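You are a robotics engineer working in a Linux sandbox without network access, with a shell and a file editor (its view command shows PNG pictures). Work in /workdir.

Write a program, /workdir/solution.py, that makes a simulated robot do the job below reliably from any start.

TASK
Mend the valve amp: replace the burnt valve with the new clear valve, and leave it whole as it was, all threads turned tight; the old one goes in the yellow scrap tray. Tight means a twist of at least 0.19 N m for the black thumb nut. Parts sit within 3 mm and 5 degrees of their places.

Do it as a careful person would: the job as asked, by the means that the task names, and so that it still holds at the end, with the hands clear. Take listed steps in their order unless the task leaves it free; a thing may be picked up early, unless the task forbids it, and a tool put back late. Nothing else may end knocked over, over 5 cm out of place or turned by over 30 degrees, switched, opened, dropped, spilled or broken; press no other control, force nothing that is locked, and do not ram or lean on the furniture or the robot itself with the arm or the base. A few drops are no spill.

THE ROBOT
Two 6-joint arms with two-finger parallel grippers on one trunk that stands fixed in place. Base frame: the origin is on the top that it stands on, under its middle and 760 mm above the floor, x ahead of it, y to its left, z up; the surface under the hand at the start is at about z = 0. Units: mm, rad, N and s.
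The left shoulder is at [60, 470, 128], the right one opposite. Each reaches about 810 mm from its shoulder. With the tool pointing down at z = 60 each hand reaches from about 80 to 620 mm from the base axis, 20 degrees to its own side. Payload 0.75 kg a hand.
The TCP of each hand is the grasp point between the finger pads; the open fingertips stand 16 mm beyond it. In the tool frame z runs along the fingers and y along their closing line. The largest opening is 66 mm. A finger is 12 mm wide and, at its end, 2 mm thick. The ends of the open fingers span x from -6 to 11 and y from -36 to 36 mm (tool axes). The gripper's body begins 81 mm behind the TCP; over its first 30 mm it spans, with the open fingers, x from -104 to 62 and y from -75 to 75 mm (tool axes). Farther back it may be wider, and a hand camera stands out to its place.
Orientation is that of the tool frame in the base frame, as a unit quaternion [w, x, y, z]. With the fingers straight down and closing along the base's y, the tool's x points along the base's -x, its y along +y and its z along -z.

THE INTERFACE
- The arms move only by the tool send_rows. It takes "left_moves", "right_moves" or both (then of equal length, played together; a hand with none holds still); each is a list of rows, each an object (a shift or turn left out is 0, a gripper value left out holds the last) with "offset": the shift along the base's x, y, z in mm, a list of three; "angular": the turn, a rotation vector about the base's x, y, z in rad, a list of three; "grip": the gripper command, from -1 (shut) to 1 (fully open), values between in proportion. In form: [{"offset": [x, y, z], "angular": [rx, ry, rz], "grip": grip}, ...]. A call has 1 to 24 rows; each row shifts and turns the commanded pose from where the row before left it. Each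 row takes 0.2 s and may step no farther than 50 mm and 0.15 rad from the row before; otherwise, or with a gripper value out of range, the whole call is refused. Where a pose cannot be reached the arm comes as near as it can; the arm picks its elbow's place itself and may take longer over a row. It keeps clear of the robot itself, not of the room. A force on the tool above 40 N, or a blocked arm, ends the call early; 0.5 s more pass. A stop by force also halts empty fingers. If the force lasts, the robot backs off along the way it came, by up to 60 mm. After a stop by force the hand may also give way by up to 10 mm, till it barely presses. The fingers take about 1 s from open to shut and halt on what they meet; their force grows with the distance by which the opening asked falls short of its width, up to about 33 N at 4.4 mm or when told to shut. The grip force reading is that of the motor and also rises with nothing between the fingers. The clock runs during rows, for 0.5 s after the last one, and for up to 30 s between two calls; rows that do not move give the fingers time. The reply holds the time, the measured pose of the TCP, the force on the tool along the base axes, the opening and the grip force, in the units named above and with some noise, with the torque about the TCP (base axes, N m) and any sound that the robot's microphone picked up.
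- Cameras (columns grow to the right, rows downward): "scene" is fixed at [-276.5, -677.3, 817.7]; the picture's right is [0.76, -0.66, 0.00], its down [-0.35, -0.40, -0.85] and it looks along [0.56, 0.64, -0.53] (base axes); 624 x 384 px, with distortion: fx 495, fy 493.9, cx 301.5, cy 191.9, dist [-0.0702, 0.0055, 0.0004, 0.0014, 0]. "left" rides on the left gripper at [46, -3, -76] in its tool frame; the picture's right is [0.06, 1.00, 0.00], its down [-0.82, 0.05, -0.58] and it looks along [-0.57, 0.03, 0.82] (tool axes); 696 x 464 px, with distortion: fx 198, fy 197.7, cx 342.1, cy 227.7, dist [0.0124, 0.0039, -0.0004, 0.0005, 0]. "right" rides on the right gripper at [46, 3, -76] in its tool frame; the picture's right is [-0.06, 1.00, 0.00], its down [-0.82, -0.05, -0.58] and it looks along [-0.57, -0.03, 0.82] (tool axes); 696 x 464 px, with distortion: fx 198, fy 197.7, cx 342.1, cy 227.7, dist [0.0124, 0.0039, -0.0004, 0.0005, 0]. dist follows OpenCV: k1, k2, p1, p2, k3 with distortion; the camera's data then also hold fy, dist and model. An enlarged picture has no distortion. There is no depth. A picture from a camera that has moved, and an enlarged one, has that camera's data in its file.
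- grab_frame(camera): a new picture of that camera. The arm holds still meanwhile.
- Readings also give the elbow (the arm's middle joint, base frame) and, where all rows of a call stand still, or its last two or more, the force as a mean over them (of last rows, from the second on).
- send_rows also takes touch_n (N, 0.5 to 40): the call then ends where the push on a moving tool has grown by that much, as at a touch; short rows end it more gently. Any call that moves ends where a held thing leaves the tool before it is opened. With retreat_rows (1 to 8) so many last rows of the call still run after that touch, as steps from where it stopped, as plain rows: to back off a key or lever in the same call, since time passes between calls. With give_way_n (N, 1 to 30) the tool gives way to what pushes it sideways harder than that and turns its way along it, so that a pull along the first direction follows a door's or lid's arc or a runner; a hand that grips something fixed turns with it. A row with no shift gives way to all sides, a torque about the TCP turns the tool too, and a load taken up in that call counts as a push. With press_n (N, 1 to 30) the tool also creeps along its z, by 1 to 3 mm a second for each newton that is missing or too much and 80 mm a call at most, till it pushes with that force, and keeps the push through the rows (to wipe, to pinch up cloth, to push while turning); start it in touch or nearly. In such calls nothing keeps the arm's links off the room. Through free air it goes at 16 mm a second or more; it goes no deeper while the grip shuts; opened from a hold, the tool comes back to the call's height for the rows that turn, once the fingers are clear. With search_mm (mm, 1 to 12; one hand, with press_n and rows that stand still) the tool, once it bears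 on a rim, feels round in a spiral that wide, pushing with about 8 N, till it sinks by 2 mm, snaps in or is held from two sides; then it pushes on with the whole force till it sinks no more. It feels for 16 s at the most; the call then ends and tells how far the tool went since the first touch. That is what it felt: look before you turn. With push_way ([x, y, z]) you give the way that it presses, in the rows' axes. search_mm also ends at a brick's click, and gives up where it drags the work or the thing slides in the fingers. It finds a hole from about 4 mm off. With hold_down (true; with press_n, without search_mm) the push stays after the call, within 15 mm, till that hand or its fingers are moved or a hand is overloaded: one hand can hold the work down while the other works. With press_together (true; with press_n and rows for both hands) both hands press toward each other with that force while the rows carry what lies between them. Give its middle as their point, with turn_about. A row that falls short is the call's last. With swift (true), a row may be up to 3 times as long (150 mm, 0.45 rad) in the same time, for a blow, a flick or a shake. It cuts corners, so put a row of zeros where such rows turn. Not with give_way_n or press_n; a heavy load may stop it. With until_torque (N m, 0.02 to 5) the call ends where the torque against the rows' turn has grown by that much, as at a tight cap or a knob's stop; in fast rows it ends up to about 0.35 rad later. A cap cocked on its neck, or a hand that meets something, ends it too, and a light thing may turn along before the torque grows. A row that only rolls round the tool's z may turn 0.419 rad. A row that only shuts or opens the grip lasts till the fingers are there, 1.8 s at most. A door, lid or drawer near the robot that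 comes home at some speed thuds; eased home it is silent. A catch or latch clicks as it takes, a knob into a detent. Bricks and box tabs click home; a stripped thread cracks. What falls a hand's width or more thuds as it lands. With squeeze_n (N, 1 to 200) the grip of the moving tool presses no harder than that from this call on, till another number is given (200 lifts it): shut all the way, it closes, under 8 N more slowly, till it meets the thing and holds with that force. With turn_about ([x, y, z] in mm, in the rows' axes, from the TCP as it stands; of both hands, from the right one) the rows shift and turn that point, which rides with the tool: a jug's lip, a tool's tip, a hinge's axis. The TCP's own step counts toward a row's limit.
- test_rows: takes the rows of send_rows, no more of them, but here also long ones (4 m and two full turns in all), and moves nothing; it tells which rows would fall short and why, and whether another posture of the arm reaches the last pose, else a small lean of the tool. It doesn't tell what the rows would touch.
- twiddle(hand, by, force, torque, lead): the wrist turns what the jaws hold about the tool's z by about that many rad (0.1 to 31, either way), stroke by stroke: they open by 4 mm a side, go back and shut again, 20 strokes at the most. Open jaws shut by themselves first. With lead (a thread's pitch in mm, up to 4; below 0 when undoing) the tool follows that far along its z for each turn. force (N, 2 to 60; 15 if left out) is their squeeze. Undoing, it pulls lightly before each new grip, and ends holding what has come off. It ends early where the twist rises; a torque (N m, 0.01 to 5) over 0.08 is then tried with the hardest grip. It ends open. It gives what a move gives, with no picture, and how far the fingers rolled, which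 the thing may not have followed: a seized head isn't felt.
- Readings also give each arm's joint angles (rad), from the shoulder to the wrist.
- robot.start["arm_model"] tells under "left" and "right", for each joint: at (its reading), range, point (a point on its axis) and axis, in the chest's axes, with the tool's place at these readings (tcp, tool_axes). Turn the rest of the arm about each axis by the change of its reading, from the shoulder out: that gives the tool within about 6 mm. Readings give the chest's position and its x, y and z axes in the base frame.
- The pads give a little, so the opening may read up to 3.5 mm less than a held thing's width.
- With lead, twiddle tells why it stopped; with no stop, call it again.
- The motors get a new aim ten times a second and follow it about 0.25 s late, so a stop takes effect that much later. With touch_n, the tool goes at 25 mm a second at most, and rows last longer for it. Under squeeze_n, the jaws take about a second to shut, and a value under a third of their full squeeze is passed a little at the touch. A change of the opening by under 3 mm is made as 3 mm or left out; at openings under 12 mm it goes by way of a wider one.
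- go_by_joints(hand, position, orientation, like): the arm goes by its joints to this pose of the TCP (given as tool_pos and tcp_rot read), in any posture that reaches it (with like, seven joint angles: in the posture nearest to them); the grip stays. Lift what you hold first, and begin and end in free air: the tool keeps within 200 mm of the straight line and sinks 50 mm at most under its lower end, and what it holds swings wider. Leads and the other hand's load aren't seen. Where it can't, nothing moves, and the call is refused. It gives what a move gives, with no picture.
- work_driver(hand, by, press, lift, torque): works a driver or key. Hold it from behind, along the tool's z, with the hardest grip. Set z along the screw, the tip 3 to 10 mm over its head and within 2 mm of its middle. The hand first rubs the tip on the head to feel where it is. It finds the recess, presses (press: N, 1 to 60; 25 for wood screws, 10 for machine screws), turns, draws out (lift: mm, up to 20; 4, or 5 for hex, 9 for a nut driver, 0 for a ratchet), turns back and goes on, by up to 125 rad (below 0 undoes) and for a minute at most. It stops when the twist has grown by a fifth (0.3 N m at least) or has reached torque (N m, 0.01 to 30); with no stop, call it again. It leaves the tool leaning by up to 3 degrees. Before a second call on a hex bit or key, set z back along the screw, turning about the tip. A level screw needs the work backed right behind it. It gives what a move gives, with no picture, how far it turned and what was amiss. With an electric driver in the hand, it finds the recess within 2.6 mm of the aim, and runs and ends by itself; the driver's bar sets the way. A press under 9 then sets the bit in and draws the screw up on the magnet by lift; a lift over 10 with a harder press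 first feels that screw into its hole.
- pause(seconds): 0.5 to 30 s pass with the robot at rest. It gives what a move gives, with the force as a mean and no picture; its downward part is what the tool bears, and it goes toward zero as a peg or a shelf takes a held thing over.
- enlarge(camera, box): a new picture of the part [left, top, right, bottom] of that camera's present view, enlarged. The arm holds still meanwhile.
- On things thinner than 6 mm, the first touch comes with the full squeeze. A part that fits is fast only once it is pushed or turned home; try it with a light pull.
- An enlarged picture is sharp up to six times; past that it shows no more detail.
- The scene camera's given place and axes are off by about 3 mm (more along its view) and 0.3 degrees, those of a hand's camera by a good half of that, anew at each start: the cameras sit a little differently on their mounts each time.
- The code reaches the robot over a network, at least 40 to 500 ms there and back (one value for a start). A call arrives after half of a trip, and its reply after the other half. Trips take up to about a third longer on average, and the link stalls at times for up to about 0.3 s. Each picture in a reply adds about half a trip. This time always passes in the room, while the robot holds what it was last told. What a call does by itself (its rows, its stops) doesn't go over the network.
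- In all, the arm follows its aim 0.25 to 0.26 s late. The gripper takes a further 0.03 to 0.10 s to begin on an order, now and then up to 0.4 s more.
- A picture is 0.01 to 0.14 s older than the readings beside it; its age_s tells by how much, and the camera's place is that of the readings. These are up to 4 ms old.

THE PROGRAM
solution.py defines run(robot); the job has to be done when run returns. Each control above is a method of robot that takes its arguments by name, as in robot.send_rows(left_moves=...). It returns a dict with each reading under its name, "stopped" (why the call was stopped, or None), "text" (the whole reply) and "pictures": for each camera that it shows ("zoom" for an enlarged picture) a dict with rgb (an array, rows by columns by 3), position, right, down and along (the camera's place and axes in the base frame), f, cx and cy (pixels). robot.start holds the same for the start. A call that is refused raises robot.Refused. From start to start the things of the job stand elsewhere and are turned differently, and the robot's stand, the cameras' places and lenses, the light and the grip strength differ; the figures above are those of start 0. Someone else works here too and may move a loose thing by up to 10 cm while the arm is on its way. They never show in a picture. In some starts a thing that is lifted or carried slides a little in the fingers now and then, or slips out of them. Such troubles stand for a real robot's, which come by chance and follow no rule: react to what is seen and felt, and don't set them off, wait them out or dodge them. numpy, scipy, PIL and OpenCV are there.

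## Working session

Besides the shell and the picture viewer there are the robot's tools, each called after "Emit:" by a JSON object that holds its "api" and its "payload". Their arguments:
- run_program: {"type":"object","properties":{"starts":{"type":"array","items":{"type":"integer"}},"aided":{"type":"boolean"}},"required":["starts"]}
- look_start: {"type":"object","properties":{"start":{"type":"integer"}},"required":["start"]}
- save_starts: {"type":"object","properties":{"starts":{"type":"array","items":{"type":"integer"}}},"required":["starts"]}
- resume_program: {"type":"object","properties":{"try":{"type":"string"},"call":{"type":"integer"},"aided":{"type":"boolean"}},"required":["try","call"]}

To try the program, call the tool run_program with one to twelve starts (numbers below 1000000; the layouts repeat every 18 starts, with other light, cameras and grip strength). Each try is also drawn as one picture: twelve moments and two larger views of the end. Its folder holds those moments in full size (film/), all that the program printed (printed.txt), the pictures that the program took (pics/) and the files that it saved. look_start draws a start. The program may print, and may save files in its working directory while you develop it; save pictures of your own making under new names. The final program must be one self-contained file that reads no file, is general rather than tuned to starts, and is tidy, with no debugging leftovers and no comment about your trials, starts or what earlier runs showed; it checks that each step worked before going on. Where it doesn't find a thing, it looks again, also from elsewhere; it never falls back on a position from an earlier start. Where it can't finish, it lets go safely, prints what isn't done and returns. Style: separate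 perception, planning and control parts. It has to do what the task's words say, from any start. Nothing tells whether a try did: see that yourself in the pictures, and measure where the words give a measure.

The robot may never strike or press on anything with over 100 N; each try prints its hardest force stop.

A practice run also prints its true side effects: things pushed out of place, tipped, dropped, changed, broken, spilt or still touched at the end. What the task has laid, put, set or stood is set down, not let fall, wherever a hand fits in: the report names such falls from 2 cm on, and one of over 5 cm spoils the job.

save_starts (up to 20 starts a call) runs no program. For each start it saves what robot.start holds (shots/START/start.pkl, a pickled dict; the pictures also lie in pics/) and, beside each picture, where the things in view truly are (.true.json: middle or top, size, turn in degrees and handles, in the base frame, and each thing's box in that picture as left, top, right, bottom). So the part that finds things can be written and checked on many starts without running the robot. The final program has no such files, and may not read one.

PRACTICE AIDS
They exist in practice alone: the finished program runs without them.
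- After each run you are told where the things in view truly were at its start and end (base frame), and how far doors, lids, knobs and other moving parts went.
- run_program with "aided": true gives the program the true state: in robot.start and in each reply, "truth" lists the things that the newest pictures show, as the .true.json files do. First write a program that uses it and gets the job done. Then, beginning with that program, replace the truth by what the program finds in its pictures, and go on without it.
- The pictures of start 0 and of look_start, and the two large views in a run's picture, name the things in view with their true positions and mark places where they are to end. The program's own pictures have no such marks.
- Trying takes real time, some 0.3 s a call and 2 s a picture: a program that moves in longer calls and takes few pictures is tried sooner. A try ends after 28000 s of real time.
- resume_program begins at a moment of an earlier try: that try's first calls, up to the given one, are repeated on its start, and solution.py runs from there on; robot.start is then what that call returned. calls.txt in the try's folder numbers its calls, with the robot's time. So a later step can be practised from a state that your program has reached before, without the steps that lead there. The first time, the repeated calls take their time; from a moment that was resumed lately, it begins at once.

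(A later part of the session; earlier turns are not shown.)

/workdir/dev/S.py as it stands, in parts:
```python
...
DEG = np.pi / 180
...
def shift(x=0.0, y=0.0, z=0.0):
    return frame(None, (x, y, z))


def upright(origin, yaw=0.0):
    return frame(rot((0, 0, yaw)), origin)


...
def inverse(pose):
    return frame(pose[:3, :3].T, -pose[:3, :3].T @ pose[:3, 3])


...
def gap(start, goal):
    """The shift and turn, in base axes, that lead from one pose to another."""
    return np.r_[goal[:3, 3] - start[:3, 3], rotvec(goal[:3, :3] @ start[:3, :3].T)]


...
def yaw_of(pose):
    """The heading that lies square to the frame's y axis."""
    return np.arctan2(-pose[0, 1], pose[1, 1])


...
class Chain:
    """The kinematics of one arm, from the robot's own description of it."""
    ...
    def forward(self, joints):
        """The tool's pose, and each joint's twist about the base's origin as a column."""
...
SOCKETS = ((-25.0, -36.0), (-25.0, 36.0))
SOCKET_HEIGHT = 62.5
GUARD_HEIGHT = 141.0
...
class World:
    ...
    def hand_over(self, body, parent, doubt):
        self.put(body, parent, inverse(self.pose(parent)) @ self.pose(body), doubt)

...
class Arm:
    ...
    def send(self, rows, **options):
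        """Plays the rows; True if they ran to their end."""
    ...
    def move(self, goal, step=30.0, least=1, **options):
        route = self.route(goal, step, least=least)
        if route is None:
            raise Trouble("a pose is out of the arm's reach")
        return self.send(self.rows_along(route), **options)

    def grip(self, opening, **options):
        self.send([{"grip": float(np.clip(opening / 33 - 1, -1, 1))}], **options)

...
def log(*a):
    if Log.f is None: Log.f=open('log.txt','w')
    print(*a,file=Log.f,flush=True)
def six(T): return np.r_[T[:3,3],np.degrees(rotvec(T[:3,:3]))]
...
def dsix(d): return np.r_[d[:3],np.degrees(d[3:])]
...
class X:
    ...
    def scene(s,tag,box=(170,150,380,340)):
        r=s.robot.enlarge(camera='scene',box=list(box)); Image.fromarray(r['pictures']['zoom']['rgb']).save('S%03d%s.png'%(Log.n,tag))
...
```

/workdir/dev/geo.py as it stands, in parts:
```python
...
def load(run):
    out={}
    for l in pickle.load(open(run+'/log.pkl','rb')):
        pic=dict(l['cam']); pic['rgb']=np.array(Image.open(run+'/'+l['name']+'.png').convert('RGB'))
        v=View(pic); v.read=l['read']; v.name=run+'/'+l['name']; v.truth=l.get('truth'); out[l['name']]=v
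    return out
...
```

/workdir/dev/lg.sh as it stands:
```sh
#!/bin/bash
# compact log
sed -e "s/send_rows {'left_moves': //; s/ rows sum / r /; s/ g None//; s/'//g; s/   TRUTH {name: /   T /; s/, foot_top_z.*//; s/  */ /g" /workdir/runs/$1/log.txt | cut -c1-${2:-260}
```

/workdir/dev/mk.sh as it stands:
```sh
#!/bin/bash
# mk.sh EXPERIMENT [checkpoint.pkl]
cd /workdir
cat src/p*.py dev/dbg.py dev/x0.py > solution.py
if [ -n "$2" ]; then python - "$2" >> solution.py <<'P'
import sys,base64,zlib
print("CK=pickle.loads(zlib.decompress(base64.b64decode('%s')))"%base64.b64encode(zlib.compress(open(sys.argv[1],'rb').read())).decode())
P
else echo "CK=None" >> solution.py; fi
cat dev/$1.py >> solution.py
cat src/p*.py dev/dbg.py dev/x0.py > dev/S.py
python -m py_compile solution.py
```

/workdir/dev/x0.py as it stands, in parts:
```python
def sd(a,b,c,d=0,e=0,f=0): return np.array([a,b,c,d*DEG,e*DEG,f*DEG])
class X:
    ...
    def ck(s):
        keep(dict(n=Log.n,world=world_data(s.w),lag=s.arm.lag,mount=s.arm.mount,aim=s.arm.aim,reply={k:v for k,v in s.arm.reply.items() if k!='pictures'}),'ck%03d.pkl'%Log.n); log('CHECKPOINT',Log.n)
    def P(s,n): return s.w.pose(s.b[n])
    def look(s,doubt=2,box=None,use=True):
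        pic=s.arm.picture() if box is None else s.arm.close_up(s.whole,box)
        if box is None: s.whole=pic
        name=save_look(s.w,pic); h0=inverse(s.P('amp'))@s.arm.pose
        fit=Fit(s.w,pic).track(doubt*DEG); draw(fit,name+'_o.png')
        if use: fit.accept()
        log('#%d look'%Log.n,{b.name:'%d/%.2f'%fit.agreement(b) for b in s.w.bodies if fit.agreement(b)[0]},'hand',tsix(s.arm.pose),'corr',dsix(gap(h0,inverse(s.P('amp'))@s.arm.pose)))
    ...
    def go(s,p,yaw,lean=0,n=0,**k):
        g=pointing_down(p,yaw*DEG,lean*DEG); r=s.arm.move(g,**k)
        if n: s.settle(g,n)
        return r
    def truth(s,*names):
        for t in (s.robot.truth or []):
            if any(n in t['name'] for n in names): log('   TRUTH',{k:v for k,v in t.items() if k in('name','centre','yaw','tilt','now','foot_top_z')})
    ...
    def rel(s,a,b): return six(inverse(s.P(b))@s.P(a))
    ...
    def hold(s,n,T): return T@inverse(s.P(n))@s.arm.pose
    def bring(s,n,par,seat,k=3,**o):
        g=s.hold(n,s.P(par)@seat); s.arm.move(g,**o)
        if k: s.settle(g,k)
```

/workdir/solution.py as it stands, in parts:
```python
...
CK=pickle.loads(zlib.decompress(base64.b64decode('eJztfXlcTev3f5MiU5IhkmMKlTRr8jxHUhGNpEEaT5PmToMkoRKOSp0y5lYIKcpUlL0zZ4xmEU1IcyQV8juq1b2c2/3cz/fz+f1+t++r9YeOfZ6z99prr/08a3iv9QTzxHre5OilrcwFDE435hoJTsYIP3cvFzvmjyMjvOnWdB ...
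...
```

```bash
cd /workdir; bash dev/lg.sh 017_start0 300 | grep -v "240.0, 186"
```

```text
#300 look {board: 48/1.00, amp: 117/0.87, valve2: 47/0.91, tray: 19/0.89} hand [221.68 -33.95 135.43 0.61 0.09 -44.45] corr [ 0.25 -0.05 -0.38 0.14 0.04 0.04]
#301 look {board: 97/1.00, amp: 25/1.00, valve2: 151/0.94, tray: 12/0.00} hand [221.6 -34.12 135.16 0.71 0.05 -44.45] corr [-0.08 -0.12 -0.18 0.1 -0.04 0.01]
in hand [ -0.22 -0.18 50.2 68.5 166.14 0.7 ]
#302 3 r [-23.3 18.4 79.6]} t 695.6 p [204.3, -15.6, 217.0] F [0.0, 0.5, -3.1] T [0.02, -0.06, -0.06] op 27.4 33.5 
#303 look {board: 39/1.00, amp: 144/0.85, valve2: 48/0.90} hand [205.1 -15.81 216.42 0.33 0.1 -45.12] corr [-0.38 0.4 -0.08 0.07 0.08 -0.02]
#304 3 r [ 2.6 78.2 13.3]} t 697.7 p [204.1, 57.1, 239.9] F [1.3, -6.4, 2.2] T [0.02, 0.03, 0.03] op 27.4 33.0 
#305 3 r [32.5 56.7 -5.2]} t 699.0 p [235.4, 111.4, 234.4] F [3.1, -5.6, 2.5] T [0.05, 0.04, 0.04] op 27.4 32.5 
#306 look {board: 35/0.86, amp: 137/0.78, guard: 39/0.74, valve1: 39/0.67, valve2: 48/0.85, tray: 4/1.00} hand [238.67 112.24 233.9 -0.27 -0.15 -45.05] corr [-0.26 0.15 -0.37 0.04 -0.06 -0.03]
yaw -0.08915451340246142
#307 2 r [ 2.4 3.1 -66.9]} t 701.1 p [233.1, 120.3, 174.6] F [0.5, -0.6, 1.2] T [0.02, 0.02, 0.03] op 27.4 32.8 
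#308 2 r [ 5.5 -7.3 4.9]} t 702.3 p [237.7, 116.3, 175.1] F [-2.7, 4.4, -2.2] T [-0.04, 0.01, 0.07] op 27.4 32.4 
 err [-0.52 -0.73 -0.01 -0.13 0.09 0.08]
#309 look {board: 26/0.96, amp: 107/0.88, guard: 23/0.43, valve1: 58/0.76, valve2: 48/0.90, tray: 9/1.00} hand [241.79 116.96 175.02 0.71 0.19 -45.15] corr [ 0.64 -0.09 0.14 -0.02 -0.05 -0.01]
#310 look {board: 22/1.00, amp: 146/0.85, valve1: 94/0.94, valve2: 105/0.96} hand [241.54 116.94 174.89 0.76 0.18 -45.17] corr [-0.26 -0.04 -0.11 0.05 -0. -0.03]
rel [-23.94 -35.26 112.55 0.16 -0.19 -0.16]
#311 5 r [ -3.1 2.1 -37.3]} t 705.6 p [238.6, 114.6, 143.2] F [0.8, 0.2, 0.8] T [0.05, 0.04, -0.05] op 27.4 32.5 
#312 2 r [-4.9 -0.2 6.7]} t 706.8 p [237.6, 116.8, 141.8] F [2.6, -4.2, 0.6] T [0.02, 0.05, -0.04] op 27.4 33.4 
#313 2 r [ 0.4 -4.6 -3.3]} t 708.0 p [235.9, 116.5, 141.7] F [-1.1, 3.3, -2.3] T [-0.04, -0.07, 0.05] op 27.4 33.0 
 err [ 1.13 -0.76 0.33 -0.25 0.04 0.13]
#314 look {board: 21/1.00, amp: 107/0.86, guard: 10/0.30, valve1: 79/0.89, valve2: 48/0.90, tray: 11/1.00} hand [239.36 117.09 141.27 0.82 0.22 -45.28] corr [-0.11 0.02 -0.25 -0.03 -0.11 -0.05]
#315 look {board: 17/1.00, amp: 119/0.72, valve1: 96/0.92, valve2: 105/0.99} hand [239.2 117.16 141.21 0.83 0.21 -45.33] corr [-0.16 0.06 -0.03 0. -0. -0.05]
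rel [-26.26 -34.96 78.92 0.21 -0.18 -0.29] [ -0.24 -0.15 50.08 68.55 165.85 0.77]
 T clear valve, centre: [239.0, 115.0, 118.0], yaw: -89.0, tilt: 0
#316 1 r [ 5.8 0.4 -1.4]} t 710.4 p [237.6, 115.5, 141.0] F [-2.8, 4.7, -0.5] T [0.09, 0.01, -0.01] op 27.4 32.9 
#317 2 r [-3.9 -0.8 -0.7]} t 711.6 p [237.9, 114.5, 140.8] F [-1.0, 2.7, -0.3] T [-0.06, -0.06, -0.06] op 27.4 32.3 
#318 2 r [-2.6 5. 3.1]} t 712.8 p [236.5, 115.8, 140.2] F [3.5, -4.8, 0.3] T [-0.03, 0.03, -0.03] op 27.4 33.6 
 err [ 0.84 -0.18 0.1 -0.2 -0.09 -0.17]
#319 look {board: 21/0.95, amp: 108/0.82, guard: 11/0.36, valve1: 79/0.84, valve2: 48/0.88, tray: 11/1.00} hand [239.66 116.56 139.8 0.82 0.44 -44.86] corr [-0.11 0.07 0.11 0.01 -0.05 0.1 ]
rel [-25.98 -35.56 77.52 0.2 0.02 0.18]
CHECKPOINT 319
#320 5 r [ 4.7 0.5 -13.9], touch_n: 8} t 715.4 p [237.5, 115.5, 135.3] F [-0.5, 0.1, 4.6] T [0.14, 0.04, 0.04] op 27.4 33.2 
#321 look {board: 21/0.95, amp: 110/0.85, guard: 7/0.00, valve1: 82/0.87, valve2: 48/0.81, tray: 11/1.00} hand [240.7 116.33 134.65 0.53 0.29 -45.39] corr [ 0.09 0.11 -0.28 0.05 0.04 0.03]
rel [-24.8 -36.04 72.39 -0.09 -0.14 -0.36]
 T red valve amp, centre: [258.0, 150.0, 88.0], yaw: -90.0, tilt: 0
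 T clear valve, centre: [240.0, 114.0, 112.0], yaw: -89.0, tilt: 0
#322 4 r [-0.1 0. -4.9], touch_n: 8} t 717.7 p [238.0, 115.7, 132.1] F [0.7, -0.2, 8.0] T [0.19, 0.05, -0.07] op 27.4 32.6 
#323 look {board: 21/0.95, amp: 109/0.83, guard: 7/0.29, valve1: 82/0.82, valve2: 48/0.77, tray: 12/1.00} hand [241.02 116.61 131.4 0.25 0.53 -44.86] corr [-0.12 0.06 -0.01 -0.01 -0.01 -0.05]
rel [-24.69 -36.01 69.15 -0.39 0.08 0.18]
 T red valve amp, centre: [258.0, 150.0, 88.0], yaw: -90.0, tilt: 0
 T clear valve, centre: [240.0, 114.0, 109.0], yaw: -88.0, tilt: 0
#324 4 r [-3.6 -1.8 -5.7], touch_n: 8} t 720.0 p [237.4, 115.6, 131.3] F [-0.6, 2.4, 10.9] T [0.25, 0.16, 0.05] op 27.4 33.3 
#325 look {board: 21/0.95, amp: 107/0.87, guard: 7/0.14, valve1: 82/0.84, valve2: 48/0.77, tray: 10/1.00} hand [240.61 116.42 130.69 0.43 0.16 -44.66] corr [ 0.16 -0.03 -0.01 -0.01 -0.02 -0.06]
rel [-24.76 -36.05 68.44 -0.21 -0.31 0.38]
 T red valve amp, centre: [258.0, 150.0, 88.0], yaw: -90.0, tilt: 0
 T clear valve, centre: [240.0, 114.0, 108.0], yaw: -88.0, tilt: 0
#326 10 r [0 0 0], press_n: 8} t 723.4 p [237.4, 115.5, 131.3] F [-0.4, 1.2, 10.4] T [0.15, 0.05, 0.05] op 27.4 32.9 
 TEXT [left_mean force: [-0.41, 1.42, 9.84]]
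#327 look {board: 21/0.95, amp: 107/0.87, guard: 7/0.14, valve1: 80/0.80, valve2: 48/0.81, tray: 10/1.00} hand [240.62 116.38 130.73 0.35 0.11 -44.66] corr [0.02 0.07 0.03 0.07 0.01 0. ]
rel [-24.71 -36.16 68.49 -0.3 -0.37 0.37] [ -0.25 -0.15 50.02 68.53 165.76 0.79]
 T red valve amp, centre: [258.0, 150.0, 88.0], yaw: -90.0, tilt: 0
 T clear valve, centre: [240.0, 114.0, 108.0], yaw: -88.0, tilt: 0
#328 10 r [0 0 0], press_n: 14} t 727.0 p [238.2, 114.8, 130.3] F [0.0, 2.0, 13.3] T [0.25, 0.04, 0.03] op 27.4 32.8 
 TEXT [left_mean force: [-0.25, 1.89, 14.48]]
#329 look {board: 20/0.95, amp: 109/0.85, guard: 7/0.29, valve1: 78/0.81, valve2: 50/0.50, tray: 10/1.00} hand [241.25 115.67 129.7 0.21 -0.05 -44.66] corr [-0.14 0.03 -0.07 -0.04 0.05 0.01]
rel [-23.94 -36.98 67.48 -0.45 -0.54 0.37] [ -0.24 -0.15 50. 68.52 165.75 0.8 ]
 T red valve amp, centre: [258.0, 150.0, 88.0], yaw: -90.0, tilt: 0
 T clear valve, centre: [241.0, 113.0, 107.0], yaw: -88.0, tilt: 1
#330 10 r [0 0 0], press_n: 20} t 730.5 p [240.4, 112.7, 128.8] F [1.3, 1.9, 21.5] T [0.37, 0.07, 0.02] op 27.4 33.0 
 TEXT [left_mean force: [0.76, 2.03, 19.66]]
#331 look {board: 20/0.95, amp: 107/0.83, valve1: 73/0.82, valve2: 50/0.46, tray: 11/1.00} hand [243.37 113.4 128.38 -0.77 -0.77 -44.79] corr [ 0.01 -0.05 0.09 -0.04 -0.02 0.02]
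rel [-21.19 -40.1 66.19 -1.44 -1.26 0.24] [ -0.24 -0.16 49.99 68.51 165.75 0.81]
 T red valve amp, centre: [258.0, 150.0, 88.0], yaw: -90.0, tilt: 0
 T clear valve, centre: [242.0, 111.0, 106.0], yaw: -88.0, tilt: 5
#332 10 r [0 0 0], press_n: 27} t 734.0 p [240.5, 112.8, 126.4] F [-0.8, 4.4, 27.3] T [0.33, -0.11, 0.0] op 27.4 33.6 
 TEXT [left_mean force: [-0.5, 3.78, 27.44]]
#333 look {board: 20/0.95, amp: 99/0.83, valve1: 72/0.79, valve2: 50/0.40, tray: 11/1.00} hand [243.41 113.49 125.99 -1.07 -0.88 -44.75] corr [-0.02 0.02 0. 0. -0.01 -0.03]
rel [-21.05 -40.28 63.82 -1.74 -1.37 0.28] [ -0.24 -0.16 49.98 68.51 165.74 0.81]
 T red valve amp, centre: [258.0, 150.0, 88.0], yaw: -90.0, tilt: 0
 T clear valve, centre: [242.0, 111.0, 104.0], yaw: -88.0, tilt: 5
CHECKPOINT 333
#334 4 r [0 0 8]} t 736.2 p [240.4, 112.8, 126.4] F [0.3, 1.0, 16.7] T [-0.12, -0.26, -0.03] op 27.4 32.9 
rel [-21.2 -40.36 63.81 -1.85 -1.33 0.28]
 T clear valve, centre: [242.0, 111.0, 104.0], yaw: -88.0, tilt: 5
#335 4 r [0 0 8]} t 737.8 p [239.6, 113.2, 126.5] F [2.2, -1.3, 5.5] T [-0.32, -0.18, 0.0] op 27.4 33.2 {heard: snap}
rel [-22.28 -39.25 63.9 -1.05 -0.92 0.21]
 T clear valve, centre: [242.0, 112.0, 104.0], yaw: -88.0, tilt: 4
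#336 4 r [0 0 8]} t 739.4 p [236.9, 115.2, 126.5] F [-0.7, -0.1, -3.2] T [-0.37, -0.19, -0.07] op 27.4 32.7 
rel [-25.31 -36.26 63.91 0.05 -0.39 0.1 ]
 T clear valve, centre: [240.0, 114.0, 104.0], yaw: -87.0, tilt: 1
```

```bash
cd /workdir; tail -5 runs/017_start0/calls.txt | cut -c1-400; ls runs/017_start0 | grep -v "^L"; python - <<'E'
import pickle
d=pickle.load(open('shots/0/start.pkl','rb')); print(d['arm_model']['left'])
E
```

```text
332 734.0 s send_rows
333 734.2 s grab_frame
334 736.2 s send_rows
335 737.8 s send_rows
336 739.4 s send_rows
calls.txt
ck319.pkl
ck333.pkl
film
film.png
log.txt
pics
printed.txt
solution.py
{'at': [0.61715, -0.24749, 0.00017, 1.41284, -0.00035, 1.99683, 0.6168], 'range': [[-3.05433, 3.05433], [-1.81514, 1.22173], [0.0, 0.0], [0.03491, 3.10669], [-3.05433, 3.05433], [-1.8326, 2.19911], [-3.05433, 3.05433]], 'point': [[60.0, 470.0, -48.0], [60.0, 470.0, 0.0], [60.0, 470.0, 0.0], [47.1, 479.1, 305.5], [197.0, 372.8, 384.4], [271.9, 319.6, 423.9], [270.2, 320.8, 319.1]], 'axis': [[0.0, 0.0, -1.0], [0.5788, 0.8155, 0.0], [0.0, 0.0, 0.0], [0.5788, 0.8155, 0.0], [-0.7493, 0.5318, -0.3946], [0.5787, 0.8155, 0.0003], [0.0165, -0.012, 0.9998]], 'slides': [False, False, False, False, False, False, False], 'tcp': [268.7, 322.0, 224.2], 'tool_axes': [[-0.9999, -0.0006, 0.0157], [-0.0004, 0.9999, 0.012], [-0.0157, 0.012, -0.9998]]}
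```

```bash
cd /workdir; ls runs/00[4-9]*/ runs/01[0-1]*/ | grep -v "^L\|png" | tr '\n' ' '; cat dev/e4.py dev/x2.py | cut -c1-220
```

```text
runs/004_start0/: calls.txt film log.pkl pics printed.txt solution.py  runs/005_start1/: calls.txt film log.pkl pics printed.txt solution.py  runs/006_start2/: calls.txt film log.pkl pics printed.txt solution.py  runs/006_start3/: calls.txt film log.pkl pics printed.txt solution.py  runs/006_start4/: calls.txt film log.pkl pics printed.txt solution.py  runs/007_start5/: calls.txt film pics printed.txt solution.py  runs/007_start6/: calls.txt film pics printed.txt solution.py  runs/008_start5/: calls.txt film pics printed.txt solution.py  runs/008_start6/: calls.txt film pics printed.txt solution.py  runs/009_start0/: calls.txt ck026.pkl ck033.pkl film log.txt pics printed.txt solution.py  runs/010_start0/: calls.txt film id.pkl log.txt pics printed.txt solution.py  runs/010_start7/: calls.txt film id.pkl log.txt pics printed.txt solution.py  runs/011_start0/: calls.txt ck036.pkl ck039.pkl ck042.pkl ck045.pkl film log.txt pics printed.txt solution.py def frame(R=None,p=(0,0,0)):
    T=np.eye(4); T[:3,3]=p
    if R is not None: T[:3,:3]=R
    return T
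def apply(T,P): return np.asarray(P,float)@T[:3,:3].T+T[:3,3]
class Kin:
    def __init__(s,start,side):
        m=start['arm_model'][side]; s.use=[i for i,a in enumerate(m['axis']) if np.linalg.norm(a)>.5]
        C=frame(np.array(start['chest axes']).T,start['chest position'])
        s.at=np.array(m['at'])[s.use]; s.pt=apply(C,np.array(m['point'])[s.use]); s.ax=np.array(m['axis'])[s.use]@C[:3,:3].T
        s.ax/=np.linalg.norm(s.ax,axis=1)[:,None]
        s.T0=C@frame(Rot.from_matrix(np.array(m['tool_axes']).T).as_matrix(),m['tcp'])
    def fk(s,q):
        T=np.eye(4); ax=[];pt=[]
        for a,p,d in zip(s.ax,s.pt,q-s.at):
            ax.append(T[:3,:3]@a); pt.append(apply(T,p)); R=ex(a*d); T=T@frame(R,p-R@p)
        T=T@s.T0; ax=np.array(ax); pt=np.array(pt)
        return T,np.vstack([np.cross(ax,T[:3,3]-pt).T,ax.T])
def run(robot):
    L=Arm(robot,'left'); K=Kin(robot.start,'left'); rng=np.random.default_rng(0)
    def jac(): return K.fk(L.q[K.use])[1]
    def lag(): return np.linalg.solve(jac(),np.r_[L.cp-L.p,rv(L.cR@L.R.T)])
    def tau(): return (jac()*np.array([.001]*3+[1]*3)[:,None]).T@np.r_[L.f,L.tq]
    def jrows(path):
        J=jac(); d=np.diff(np.vstack([np.zeros(6),path]),axis=0)@J.T
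        L.rows([{'offset':x[:3].tolist(),'angular':x[3:].tolist()} for x in d])
        assert np.linalg.norm(L.cp-L.p)<22 and not L.r['stopped']
    for P in ([240,58,215],):
        L.go(P,down(-60))
        a=np.array([.009,.011,-.008,.005,.006,.009])
        for name in('d1','d2','run','plain'):
            E=[]
            for t in range(5):
                tp=np.array(P)+rng.uniform(-2,2,3); tR=down(-60); row=[]
                for it in range(3):
                    dq=np.linalg.solve(jac(),np.r_[tp-L.p,rv(tR@L.R.T)])
                    if name=='d1': path=[dq+a*1.3*(1-k/9)*(-1)**k for k in range(10)]
                    if name=='d2': path=[dq+a*(1-k/14)*(-1)**(k//2) for k in range(15)]
                    if name=='run': path=[dq-a*2.6,dq-a*2.6]+[dq-a*2.6*(1-k/4) for k in range(1,5)]
                    if name=='plain': path=[dq,dq]
                    jrows(path); row.append(np.r_[L.p-tp,np.degrees(rv(L.R@tR.T))])
                E.append(row)
            E=np.array(E); print(name,'rms by iteration'); print(np.sqrt((E[1:]**2).mean(0)))
def run(robot):
    x=X(robot); a=x.arm; rng=np.random.default_rng(1)
    x.go((240,150,215),-75)
    c=a.chain; q0=a.world.joints.copy(); cur=np.zeros(6)
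    def to(path):
        nonlocal cur
        rows=[]
        for d in path:
            s=gap(c.forward(q0+cur)[0],c.forward(q0+d)[0]); cur=np.array(d); rows.append({'offset':s[:3].tolist(),'angular':s[3:].tolist()})
        a.send(rows); D.append(('m',cur.copy(),a.world.joints-q0,a.reply['t'],np.r_[a.force,a.torque]))
    def wait(t):
        a.take(x.robot.pause(seconds=t)); D.append(('p',cur.copy(),a.world.joints-q0,a.reply['t'],np.r_[a.force,a.torque]))
    D=[]; sg=np.array([1,1,-1,1,1,1.])
    for way,n in((1,12),(-1,20),(1,20)):
        for i in range(n):
            to([cur+way*.002*sg])
        wait(1); wait(3)
    for i in range(24):
        d=rng.uniform(-.02,.02,6); n=int(rng.choice([1,4])); to([cur+(d-cur)*(k+1)/n for k in range(n)]); wait(1)
    keep((q0,D,c.__dict__),'id.pkl')
```

```bash
cd /workdir; bash dev/mk.sh x7 runs/015_start0/ck299.pkl; cd dev; cat > t8.py <<'E'
from S import *
for r in('010_start0','010_start7'):
    q0,D,cd=pickle.load(open('../runs/%s/id.pkl'%r,'rb')); c=Chain.__new__(Chain); c.__dict__.update(cd)
    X_=[];Y=[]
    for kind,cur,dq,t,W in D:
        pose,tw=c.forward(q0+dq); tw[:3]+=np.cross(tw[3:].T,pose[:3,3]).T; tw[:3]*=1e-3
        X_.append(cur-dq); Y.append(tw.T@W)
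    X_=np.array(X_);Y=np.array(Y)
    for j in range(6):
        A=np.c_[X_[:,j],np.ones(len(Y))]; s=np.linalg.lstsq(A,Y[:,j],rcond=None)[0]; print(r,j,'K %.1f zero at %.1f mrad res %.3f range %.2f..%.2f'%(s[0],-s[1]/s[0]*1e3,np.std(Y[:,j]-A@s),*np.percentile(Y[:,j],[3,97])))
    if r=='010_start0':
      np.set_printoptions(precision=1)
      for kind,cur,dq,t,W in D[:58]: print(kind,cur*1e3,dq*1e3,(cur-dq)*1e3)
E
python t8.py
```

```text
010_start0 0 K -12.9 zero at -3.3 mrad res 0.195 range -0.41..0.40
010_start0 1 K 2.9 zero at -81.7 mrad res 0.388 range -0.44..0.93
010_start0 2 K -141.8 zero at 10.0 mrad res 0.617 range -1.71..1.87
010_start0 3 K -17.6 zero at 0.1 mrad res 0.127 range -0.26..0.25
010_start0 4 K 16.6 zero at -0.7 mrad res 0.729 range -1.15..0.98
010_start0 5 K -7.3 zero at 10.1 mrad res 0.033 range -0.07..0.07
m [ 2.  2. -2.  2.  2.  2.] [-0.4  2.6 -1.9 -0.  -0.7 -3.2] [ 2.4 -0.6 -0.1  2.   2.7  5.2]
m [ 4.  4. -4.  4.  4.  4.] [ 1.1  2.3 -1.1 -0.8 -3.  -1.7] [ 2.9  1.7 -2.9  4.8  7.   5.7]
m [ 6.  6. -6.  6.  6.  6.] [ 3.2  3.5 -5.   0.   1.5 -2.4] [ 2.8  2.5 -1.   6.   4.5  8.4]
m [ 8.  8. -8.  8.  8.  8.] [ 6.2  5.8 -7.1  7.1  2.5 -1.2] [ 1.8  2.2 -0.9  0.9  5.5  9.2]
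m [ 10.  10. -10.  10.  10.  10.] [ 6.1  5.1 -6.5  9.   1.9 -1.5] [ 3.9  4.9 -3.5  1.   8.1 11.5]
m [ 12.  12. -12.  12.  12.  12.] [ 6.3  7.8 -9.4  9.8  4.  -2.5] [ 5.7  4.2 -2.6  2.2  8.  14.5]
m [ 14.  14. -14.  14.  14.  14.] [ 10.4  10.7 -13.4   9.8   4.9   0.1] [ 3.6  3.3 -0.6  4.2  9.1 13.9]
m [ 16.  16. -16.  16.  16.  16.] [ 15.1  12.8 -14.6   8.9   6.6   6.3] [ 0.9  3.2 -1.4  7.1  9.4  9.7]
m [ 18.  18. -18.  18.  18.  18.] [ 14.1  21.  -23.4  13.7  18.3   5.3] [ 3.9 -3.   5.4  4.3 -0.3 12.7]
m [ 20.  20. -20.  20.  20.  20.] [ 18.   20.9 -23.7  13.9  18.5   9.3] [ 2.  -0.9  3.7  6.1  1.5 10.7]
m [ 22.  22. -22.  22.  22.  22.] [ 21.9  25.  -26.8  13.   20.   13.2] [ 0.1 -3.   4.8  9.   2.   8.8]
m [ 24.  24. -24.  24.  24.  24.] [ 21.1  26.  -28.9  21.9  21.5  12.2] [ 2.9 -2.   4.9  2.1  2.5 11.8]
p [ 24.  24. -24.  24.  24.  24.] [ 21.4  25.8 -28.7  21.9  21.4  12.4] [ 2.6 -1.8  4.7  2.1  2.6 11.6]
p [ 24.  24. -24.  24.  24.  24.] [ 21.4  25.8 -28.7  21.9  21.4  12.4] [ 2.6 -1.8  4.7  2.1  2.6 11.6]
m [ 22.  22. -22.  22.  22.  22.] [ 21.3  27.  -31.1  21.9  22.7  12.4] [ 0.7 -5.   9.1  0.1 -0.7  9.6]
m [ 20.  20. -20.  20.  20.  20.] [ 21.3  27.  -31.1  21.9  22.7  12.4] [-1.3 -7.  11.1 -1.9 -2.7  7.6]
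m [ 18.  18. -18.  18.  18.  18.] [ 21.2  26.3 -29.6  22.1  17.5  12.2] [-3.2 -8.3 11.6 -4.1  0.5  5.8]
m [ 16.  16. -16.  16.  16.  16.] [ 21.5  26.8 -31.4  17.6  18.5  12.6] [ -5.5 -10.8  15.4  -1.6  -2.5   3.4]
m [ 14.  14. -14.  14.  14.  14.] [ 21.1  26.6 -30.6  13.1  17.7  10.8] [ -7.1 -12.6  16.6   0.9  -3.7   3.2]
m [ 12.  12. -12.  12.  12.  12.] [ 22.1  26.7 -26.   11.3  13.9   9. ] [-10.1 -14.7  14.    0.7  -1.9   3. ]
m [ 10.  10. -10.  10.  10.  10.] [ 18.3  26.5 -25.8  13.   13.1   7.8] [ -8.3 -16.5  15.8  -3.   -3.1   2.2]
m [ 8.  8. -8.  8.  8.  8.] [ 18.2  22.8 -19.6  10.8   0.8   4.9] [-10.2 -14.8  11.6  -2.8   7.2   3.1]
m [ 6.  6. -6.  6.  6.  6.] [ 14.8  22.7 -22.    8.9   4.    1.6] [ -8.8 -16.7  16.   -2.9   2.    4.4]
m [ 4.  4. -4.  4.  4.  4.] [  9.3  20.2 -18.8   9.8   0.9  -1.2] [ -5.3 -16.2  14.8  -5.8   3.1   5.2]
m [ 2.  2. -2.  2.  2.  2.] [  8.1  21.5 -20.5   4.2   3.7  -4.8] [ -6.1 -19.5  18.5  -2.2  -1.7   6.8]
m [0. 0. 0. 0. 0. 0.] [  8.8  15.5 -16.1   0.3  -3.8  -4. ] [ -8.8 -15.5  16.1  -0.3   3.8   4. ]
m [-2. -2.  2. -2. -2. -2.] [  7.9  15.4 -15.4   0.3  -4.5  -5. ] [ -9.9 -17.4  17.4  -2.3   2.5   3. ]
m [-4. -4.  4. -4. -4. -4.] [  4.8  14.1 -13.7   0.2  -4.8  -9.6] [ -8.8 -18.1  17.7  -4.2   0.8   5.6]
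m [-6. -6.  6. -6. -6. -6.] [  2.1  10.2  -9.    0.2  -5.7 -12.3] [ -8.1 -16.2  15.   -6.2  -0.3   6.3]
m [-8. -8.  8. -8. -8. -8.] [  1.4   7.9  -7.2  -8.5 -10.2 -12.7] [ -9.4 -15.9  15.2   0.5   2.2   4.7]
m [-10. -10.  10. -10. -10. -10.] [  0.3   7.5  -6.7  -8.5 -10.2 -15. ] [-10.3 -17.5  16.7  -1.5   0.2   5. ]
m [-12. -12.  12. -12. -12. -12.] [ -4.8   8.   -7.3  -8.5 -10.1 -20. ] [ -7.2 -20.   19.3  -3.5  -1.9   8. ]
m [-14. -14.  14. -14. -14. -14.] [ -7.6   3.4  -4.7 -11.6 -15.5 -24.3] [ -6.4 -17.4  18.7  -2.4   1.5  10.3]
m [-16. -16.  16. -16. -16. -16.] [-11.5   1.8  -2.  -12.3 -18.4 -26.6] [ -4.5 -17.8  18.   -3.7   2.4  10.6]
p [-16. -16.  16. -16. -16. -16.] [-11.9   3.   -3.5 -11.6 -16.3 -27. ] [ -4.1 -19.   19.5  -4.4   0.3  11. ]
p [-16. -16.  16. -16. -16. -16.] [-11.9   3.   -3.5 -11.6 -16.3 -27. ] [ -4.1 -19.   19.5  -4.4   0.3  11. ]
m [-14. -14.  14. -14. -14. -14.] [-12.    1.6  -0.7 -11.2 -22.  -27.1] [ -2.  -15.6  14.7  -2.8   8.   13.1]
m [-12. -12.  12. -12. -12. -12.] [-11.9   1.1   0.4 -11.2 -22.8 -27. ] [ -0.1 -13.1  11.6  -0.8  10.8  15. ]
m [-10. -10.  10. -10. -10. -10.] [-11.9   1.3   0.6 -10.5 -21.2 -27.1] [  1.9 -11.3   9.4   0.5  11.2  17.1]
m [-8. -8.  8. -8. -8. -8.] [-11.6   1.2   0.8 -10.5 -21.3 -26.8] [ 3.6 -9.2  7.2  2.5 13.3 18.8]
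m [-6. -6.  6. -6. -6. -6.] [-10.5   2.4  -1.1  -8.6 -10.7 -24.5] [ 4.5 -8.4  7.1  2.6  4.7 18.5]
m [-4. -4.  4. -4. -4. -4.] [ -3.6   1.4  -0.2 -10.4  -9.8 -17.5] [-0.4 -5.4  4.2  6.4  5.8 13.5]
m [-2. -2.  2. -2. -2. -2.] [ -3.3   1.7   0.2   0.1  -6.2 -17.8] [ 1.3 -3.7  1.8 -2.1  4.2 15.8]
m [0. 0. 0. 0. 0. 0.] [ -1.3   2.8  -1.7   0.9  -3.5 -15.8] [ 1.3 -2.8  1.7 -0.9  3.5 15.8]
m [ 2.  2. -2.  2.  2.  2.] [ -1.3   2.8  -1.7   0.9  -3.5 -15.8] [ 3.3 -0.8 -0.3  1.1  5.5 17.8]
m [ 4.  4. -4.  4.  4.  4.] [  0.8   4.6  -3.3  -0.1  -1.2 -12. ] [ 3.2 -0.6 -0.7  4.1  5.2 16. ]
m [ 6.  6. -6.  6.  6.  6.] [ 4.3  7.1 -6.4  1.8 -1.5 -8.6] [ 1.7 -1.1  0.4  4.2  7.5 14.6]
m [ 8.  8. -8.  8.  8.  8.] [ 6.4  8.5 -7.7  2.6  0.3 -3.7] [ 1.6 -0.5 -0.3  5.4  7.7 11.7]
m [ 10.  10. -10.  10.  10.  10.] [ 8.3  8.5 -8.4  3.5  2.7 -1.9] [ 1.7  1.5 -1.6  6.5  7.3 11.9]
m [ 12.  12. -12.  12.  12.  12.] [ 9.4  9.  -8.8 12.5  3.2  0.4] [ 2.6  3.  -3.2 -0.5  8.8 11.6]
m [ 14.  14. -14.  14.  14.  14.] [10.5  9.8 -8.9 10.7  3.2  1.6] [ 3.5  4.2 -5.1  3.3 10.8 12.4]
m [ 16.  16. -16.  16.  16.  16.] [ 14.7  13.3 -14.1  12.4   8.5   5.9] [ 1.3  2.7 -1.9  3.6  7.5 10.1]
m [ 18.  18. -18.  18.  18.  18.] [ 18.1  13.3 -14.8  12.4   9.1   4.9] [-0.1  4.7 -3.2  5.6  8.9 13.1]
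m [ 20.  20. -20.  20.  20.  20.] [ 18.8  14.7 -15.4  11.4  10.9   8.4] [ 1.2  5.3 -4.6  8.6  9.1 11.6]
m [ 22.  22. -22.  22.  22.  22.] [ 20.2  19.2 -18.   23.6  16.6   9.4] [ 1.8  2.8 -4.  -1.6  5.4 12.6]
m [ 24.  24. -24.  24.  24.  24.] [ 21.   21.5 -21.2  22.6  20.1  10.3] [ 3.   2.5 -2.8  1.4  3.9 13.7]
p [ 24.  24. -24.  24.  24.  24.] [ 21.   21.5 -21.2  22.6  20.1  10.3] [ 3.   2.5 -2.8  1.4  3.9 13.7]
p [ 24.  24. -24.  24.  24.  24.] [ 21.   21.5 -21.2  22.6  20.1  10.3] [ 3.   2.5 -2.8  1.4  3.9 13.7]
010_start7 0 K -12.5 zero at -14.6 mrad res 0.197 range -0.38..0.40
010_start7 1 K 1.9 zero at -85.9 mrad res 0.355 range -0.48..0.86
010_start7 2 K -124.5 zero at 15.4 mrad res 0.469 range -1.53..1.51
010_start7 3 K -20.3 zero at 2.6 mrad res 0.120 range -0.26..0.23
010_start7 4 K 88.7 zero at -4.0 mrad res 0.583 range -1.05..0.90
010_start7 5 K -7.4 zero at -3.8 mrad res 0.034 range -0.09..0.08
```

```bash
cd /workdir; cat >> dev/x0.py <<'E'
    def bear(s,goal,dz,gain=1.3):
        e=gap(s.arm.pose,goal); r=s.arm.send([{'offset':[e[0]*gain/2,e[1]*gain/2,dz/2],'angular':(e[3:]*.4).tolist()}]*2); s.arm.lag[:]=0
        log('   bear err',dsix(gap(s.arm.pose,goal)))
E
cat > dev/x8.py <<'E'
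def run(robot):
    x=X(robot,CK); a=x.arm; w=x.w; b=x.b
    yaw=yaw_of(inverse(x.P('amp'))@x.P('valve2'))
    S=lambda dz,dx=0,dy=0: upright((SOCKETS[0][0]+dx,SOCKETS[0][1]+dy,SOCKET_HEIGHT+dz),yaw)
    x.bring('valve2','amp',S(6),0,step=1.5); g=x.hold('valve2',x.P('amp')@S(0))
    for i in range(14):
        x.bear(g,-3)
        if a.force[2]>29: break
    x.look(1); log('rel',x.rel('valve2','amp'),x.rel('valve2','hand')); x.truth('clear','red')
    for i in range(12):
        x.bear(g,4)
        if a.force[2]<-5: break
    x.truth('clear'); x.bear(g,-4); a.grip(46); x.truth('clear'); w.hand_over(b['valve2'],b['amp'],sd(.3,.3,1,.5,.5,0)); x.look(1); log('rel',x.rel('valve2','amp'))
    a.move(shift(z=60)@a.pose,step=8); x.look(1.5); x.look(1,box=(226,66,458,221)); log('rel',x.rel('valve2','amp')); x.go((240,150,235),-45); x.look(2); x.truth('clear'); x.ck()
    x.go((240,250,235),-20); x.look(2); x.go((250,344,200),0); x.look(2); x.go((255,344,120),0); x.look(2); log('guard',six(x.P('guard')))
    G=x.P('guard'); gy=yaw_of(G)/DEG-90; log(gy); a.grip(66); x.go(G[:3,3]+(0,0,35),gy,n=1); x.look(2); G=x.P('guard'); log('guard',six(G))
    x.go(G[:3,3]+(0,0,5),gy,n=2,step=6); x.look(1); x.truth('guard'); x.ck()
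E
bash dev/mk.sh x8 runs/017_start0/ck319.pkl; bash dev/lg.sh 014_start0 200 | sed -n '/#195/,/#212/p' | grep -v "   T " | head -40; cat dev/x5.py
```

```text
#195 look {board: 17/1.00, amp: 17/0.71, guard: 459/0.92, tray: 12/0.08} hand [239.95 153.29 153.29 0.22 0.23 -90.34] corr [-0.21 0.53 -0.31 0.01 0. -0.08]
CHECKPOINT 195
#196 1 r [0 0 0] g -1.0, squeeze_n: 25} t 581.0 p [236.1, 152.4, 154.0] F [-0.6, 1.4, 0.2] T [0.07, 0.07, -0.06] op 47.5 22.5 
#197 look {board: 17/1.00, amp: 17/0.76, guard: 448/0.77, tray: 12/0.00} hand [240.04 153.57 153.22 0.28 0.29 -90.06] corr [ 0.19 0.06 -0.07 -0.02 -0.02 0.03]
[ -1.74 0.42 0.15 126.7 127.35 0.07]
 T red valve amp, centre: [258.0, 150.0, 88.0], yaw: -90.0, tilt: 0
 T steel valve guard, centre: [239.0, 149.0, 146.0], yaw: -90.0, tilt: 0
#198 7 r [-0.6 0.7 27.3]} t 583.9 p [236.2, 152.1, 173.5] F [0.1, 0.0, -4.2] T [-0.03, -0.04, -0.03] op 47.5 22.4 
#199 look {board: 20/0.15, amp: 6/1.00, guard: 448/0.88, tray: 13/0.00} hand [240.11 153.34 172.87 0.31 0.24 -90. ] corr [-0.14 0.02 -0.07 -0.07 0.02 0.18]
[ -1.79 -0.28 0.17 127.1 126.97 0.21]
#200 2 r [-0.5 0.5 40. ]} t 585.8 p [235.6, 152.1, 211.7] F [0.9, 0.8, -4.5] T [-0.02, -0.03, 0.0] op 47.5 22.0 
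#201 look {board: 5/1.00, amp: 6/1.00, guard: 448/0.94, tray: 10/0.00} hand [239.71 153.34 211.32 0.25 0.12 -89.82] corr [ 0.07 -0.01 0.05 -0.13 -0.12 0.15]
[ -1.8 -0.28 0.18 127.1 126.94 0.17]
 T red valve amp, centre: [258.0, 150.0, 88.0], yaw: -90.0, tilt: 0
 T steel valve guard, centre: [239.0, 148.0, 205.0], yaw: -90.0, tilt: 0
CHECKPOINT 202
#203 14 r [ 20.1 191.3 2.7]} t 590.6 p [257.1, 337.2, 227.5] F [2.4, -2.4, 0.2] T [-0.02, -0.06, -0.06] op 47.5 22.3 
#204 look {board: 17/1.00, amp: 47/0.77, guard: 448/0.91} hand [261.46 342.35 227.58 0.97 -0.55 -0.67] corr [-0.09 0.15 -0.21 0.15 -0.04 -0.2 ]
#205 6 r [ -0.4 4.4 -171.6]} t 593.3 p [251.3, 344.6, 60.5] F [-0.2, -1.0, 1.2] T [0.04, 0.06, 0.01] op 47.5 22.7 
#206 look {board: 22/1.00, amp: 26/1.00, guard: 448/0.94, nut0: 23/0.17} hand [254.75 348.69 59.38 0.62 -0.08 -0.07] corr [-0.03 0.6 -1.38 0.15 -0.38 -0.09]
[ -1.82 -0.21 0.18 127.06 126.96 0.24] [256.57 348.49 59.2 0.25 -0.97 89.97]
#207 10 r [ 5.5 -2.1 -39.1], touch_n: 3} t 596.8 p [258.4, 342.6, 27.5] F [0.6, -0.3, 2.2] T [-0.17, -0.15, 0.04] op 47.5 22.6 STOP stopped in row 10 (left hand): the force on the tool changed by as m
 TEXT ["stopped in row 10 (left hand): the force on the tool changed by as much as was asked; the commanded pose now lies on the rows line, as far along as the tool got"]
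#208 look {board: 21/1.00, amp: 16/1.00, guard: 448/0.98, nut0: 29/0.31} hand [261.3 345.84 26.74 0.31 0.09 -0.18] corr [ 0.1 0.38 -0.14 0.11 -0.05 -0.01]
[263.13 345.65 26.56 0.14 -0.58 89.87]
 T steel valve guard, centre: [262.0, 343.0, 20.0], yaw: 0.0, tilt: 0
#209 1 r [0 0 0] g 1.0} t 599.1 p [258.1, 344.2, 27.8] F [2.3, -1.2, -0.1] T [0.03, 0.04, -0.09] op 65.7 0.1 
#210 2 r [-0.3 -6.5 57.3]} t 600.3 p [254.1, 341.5, 80.2] F [0.0, 1.5, -2.9] T [-0.01, -0.05, -0.02] op 65.7 0.1 
#211 look {board: 38/0.97, amp: 29/1.00, guard: 303/0.91, nut0: 18/0.11, nut1: 8/0.50} hand [257.58 345.78 80.35 -0.7 0.07 0.42] corr [-0.11 0.18 0.59 -0. -0.19 0.02]
#212 5 r [ -0.4 -0. 149.8]} t 602.8 p [256.3, 339.7, 229.6] F [0.3, 0.2, -1.9] T [0.0, -0.02, 0.02] op 65.7 0.0 
def run(robot):
    x=X(robot,CK); a=x.arm; w=x.w; b=x.b
    a.grip(0,squeeze_n=20); x.look(1); w.hand_over(b['nut0'],w.hand,sd(1,1,1,2,2,0))
    a.move(shift(z=15)@a.pose,step=3); a.move(shift(z=40)@a.pose); x.look(1); log(x.rel('nut0','hand'))
    p0=a.reply['left_tool_pos']; q0=a.reply['left_tcp_rot']; a.sync(); log(p0,q0,a.reply['left_tool_pos'],a.reply['left_tcp_rot'])
    x.roll(-2.3)
    x.go((240,410,230),-60); x.look(2); x.go((240,410,60),-60); x.look(2)
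    z=x.P('board')[2,3]; d=a.pose[2,3]-x.P('nut0')[2,3]
    x.go((240,410,z+d-6),-60,step=4,touch_n=3); x.look(1); log(six(x.P('nut0')))
    w.hand_over(b['nut0'],b['board'],sd(2,2,.1)); a.grip(40); x.go((240,410,70),-60); x.look(2); x.go((240,410,230),-60); a.grip(66)
    w.loosen(b['guard'],sd(1,1,0,0,0,.5))
    g=x.P('guard')[:3,3]; yaw=np.degrees(yaw_of(x.P('guard')))-90
    x.go(g+(0,60,70),yaw); x.look(2); x.look(1,box=(226,66,458,221)); x.go(g+(0,0,40),yaw); x.look(2); log(x.rel('guard','amp')); g=x.P('guard')[:3,3]
    x.go(g+(0,0,2),yaw,n=2,step=8); x.look(1); x.ck()
    a.grip(0,squeeze_n=25); x.look(1); w.hand_over(b['guard'],w.hand,sd(.5,.5,.5,1,1,1)); log(x.rel('guard','hand')); x.truth('guard','red')
    a.move(shift(z=20)@a.pose,step=3); x.look(1); log(x.rel('guard','hand')); a.move(shift(z=40)@a.pose); x.look(1); log(x.rel('guard','hand')); x.scene(''); x.truth('guard','red'); x.ck()
    x.go((260,345,220),0); x.look(3); x.go((260,345,60),0); x.look(2); log(x.rel('guard','hand'),six(x.P('guard')))
    x.go((260,345,20),0,step=4,touch_n=3); x.look(1); log(six(x.P('guard'))); x.truth('guard')
    w.hand_over(b['guard'],b['board'],sd(2,2,.5,0,0,2)); a.grip(66); x.go((260,345,80),0); x.look(2); x.go((260,345,230),0); x.truth('guard'); x.ck()
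    x.go((240,150,250),0); x.look(3); x.look(1,box=(200,60,490,253),use=False)
    x.go((240,114,200),-45); x.look(3); x.look(1,box=(226,66,458,221),use=False)
    v=x.P('valve0')[:3,3]; a.grip(46); x.go(v+(0,0,90),-45,n=1); x.look(1); v=x.P('valve0')[:3,3]
    x.go(v+(0,0,52),-45,n=2,step=8); x.look(1); x.ck()
    a.grip(0,squeeze_n=200); x.look(1); x.scene('')
    w.hand_over(b['valve0'],w.hand,sd(.5,.5,.5,1,1,1)); z0=a.pose[2,3]
    for i in range(9):
        a.send([{'offset':[0,0,2]}]*2); x.look(1,use=False); x.truth('burnt','red')
        if a.pose[2,3]>z0+14: break
    x.scene(''); x.ck()
```

```bash
cd /workdir; cat >> dev/x8.py <<'E'
    a.grip(0,squeeze_n=25); x.look(1); w.hand_over(b['guard'],w.hand,sd(.5,.5,.5,1,1,1)); log(x.rel('guard','hand'))
    a.move(shift(z=20)@a.pose,step=3); x.look(1); x.go((260,345,220),0); x.look(2); x.go((240,150,215),-90); x.look(2); log('rel',x.rel('guard','amp'))
    G=lambda dz: shift(-25,0,GUARD_HEIGHT+dz)
    x.bring('guard','amp',G(30),1); x.look(1.5); log('rel',x.rel('guard','amp')); x.truth('guard')
    x.bring('guard','amp',G(18),2,step=6); x.look(1); log('rel',x.rel('guard','amp')); x.truth('guard'); x.look(1,box=(280,0,410,87),use=False); x.look(1,box=(280,290,410,377),use=False); x.scene('',(170,170,330,270)); x.ck()
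E
bash dev/mk.sh x8 runs/017_start0/ck319.pkl
```

```text
(no output)
```

Emit:
{"api": "resume_program", "payload": {"try": "017_start0", "call": 319, "aided": true}}

```text
start 0: the program ran to its end; ended at 785 s after 62 calls; force stops 0; side effects: amp guard is still touched; picture: runs/018_start0/film.png
truly, at the start (base frame, mm): red valve amp middle [258.0, 150.0, 88.0], turned -90.0 degrees; steel valve guard middle [240.0, 150.0, 146.0], turned -90.0 degrees; clear valve middle [240.0, 186.0, 103.0], turned -90.0 degrees; clear valve middle [220.0, -35.0, 54.0], turned -90.0 degrees; black thumb nut middle [240.0, 242.0, 158.0], turned -90.0 degrees; black thumb nut middle [240.0, 58.0, 158.0], turned -90.0 degrees; burnt valve middle [240.0, 114.0, 103.0], turned -90.0 degrees; amp scrap top [309.0, -82.0, 15.0], turned -90.0 degrees; music box lid middle [268.0, -630.0, 80.0], turned to -0.0 degrees (shut 0.0, open 100.0); coffee mill crank middle [490.0, -383.0, 101.0], turned to 0.0 degrees (shut 0.0, open 360.0); valve amp leaflet middle [464.0, 356.0, 133.0], turned -90.0 degrees; coffee bean jar middle [470.0, -470.0, 50.0], turned -90.0 degrees; music box crank middle [280.0, -657.0, 40.0], turned to 0.0 degrees (shut 0.0, open 360.0); music box middle [270.0, -630.0, 38.0], turned -90.0 degrees; coffee pot middle [270.0, -263.0, 45.0], turned 90.0 degrees; tea glass middle [450.0, -620.0, 43.0], turned 90.0 degrees
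truly, at the end (base frame, mm): red valve amp middle [258.0, 150.0, 88.0], turned -90.0 degrees; steel valve guard middle [241.0, 150.0, 163.0], turned -91.0 degrees; clear valve middle [240.0, 186.0, 103.0], turned -90.0 degrees; clear valve middle [239.0, 115.0, 103.0], turned -88.0 degrees; black thumb nut middle [297.0, 409.0, 17.0], turned -94.0 degrees; black thumb nut middle [237.0, 409.0, 17.0], turned 96.0 degrees; burnt valve middle [304.0, -71.0, 30.0], turned -158.0 degrees; amp scrap top [309.0, -82.0, 15.0], turned -90.0 degrees; repair work board middle [265.0, 150.0, 13.0], turned -90.0 degrees; yellow scrap tray middle [309.0, -82.0, 22.0], turned -90.0 degrees; music box lid middle [268.0, -630.0, 80.0], turned to -0.0 degrees (shut 0.0, open 100.0); coffee mill crank middle [490.0, -383.0, 101.0], turned to 0.0 degrees (shut 0.0, open 360.0); valve amp leaflet middle [464.0, 356.0, 133.0], turned -90.0 degrees; coffee bean jar middle [470.0, -470.0, 50.0], turned -90.0 degrees; music box crank middle [280.0, -657.0, 40.0], turned to 0.0 degrees (shut 0.0, open 360.0); music box middle [270.0, -630.0, 38.0], turned -90.0 degrees
truly, parts that move: music box lid turns from 0 (shut) to 100 (open) degrees: -0 at the start, -0 to -0 on the way, -0 at the end; coffee mill crank turns from 0 (shut) to 360 (open) degrees: 0 at the start, 0 to 0 on the way, 0 at the end; music box crank turns from 0 (shut) to 360 (open) degrees: 0 at the start, 0 to 0 on the way, 0 at the end; soda stand head slides from 0 (shut) to 150 (open) mm: 0 at the start, 0 to 0 on the way, 0 at the end
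```

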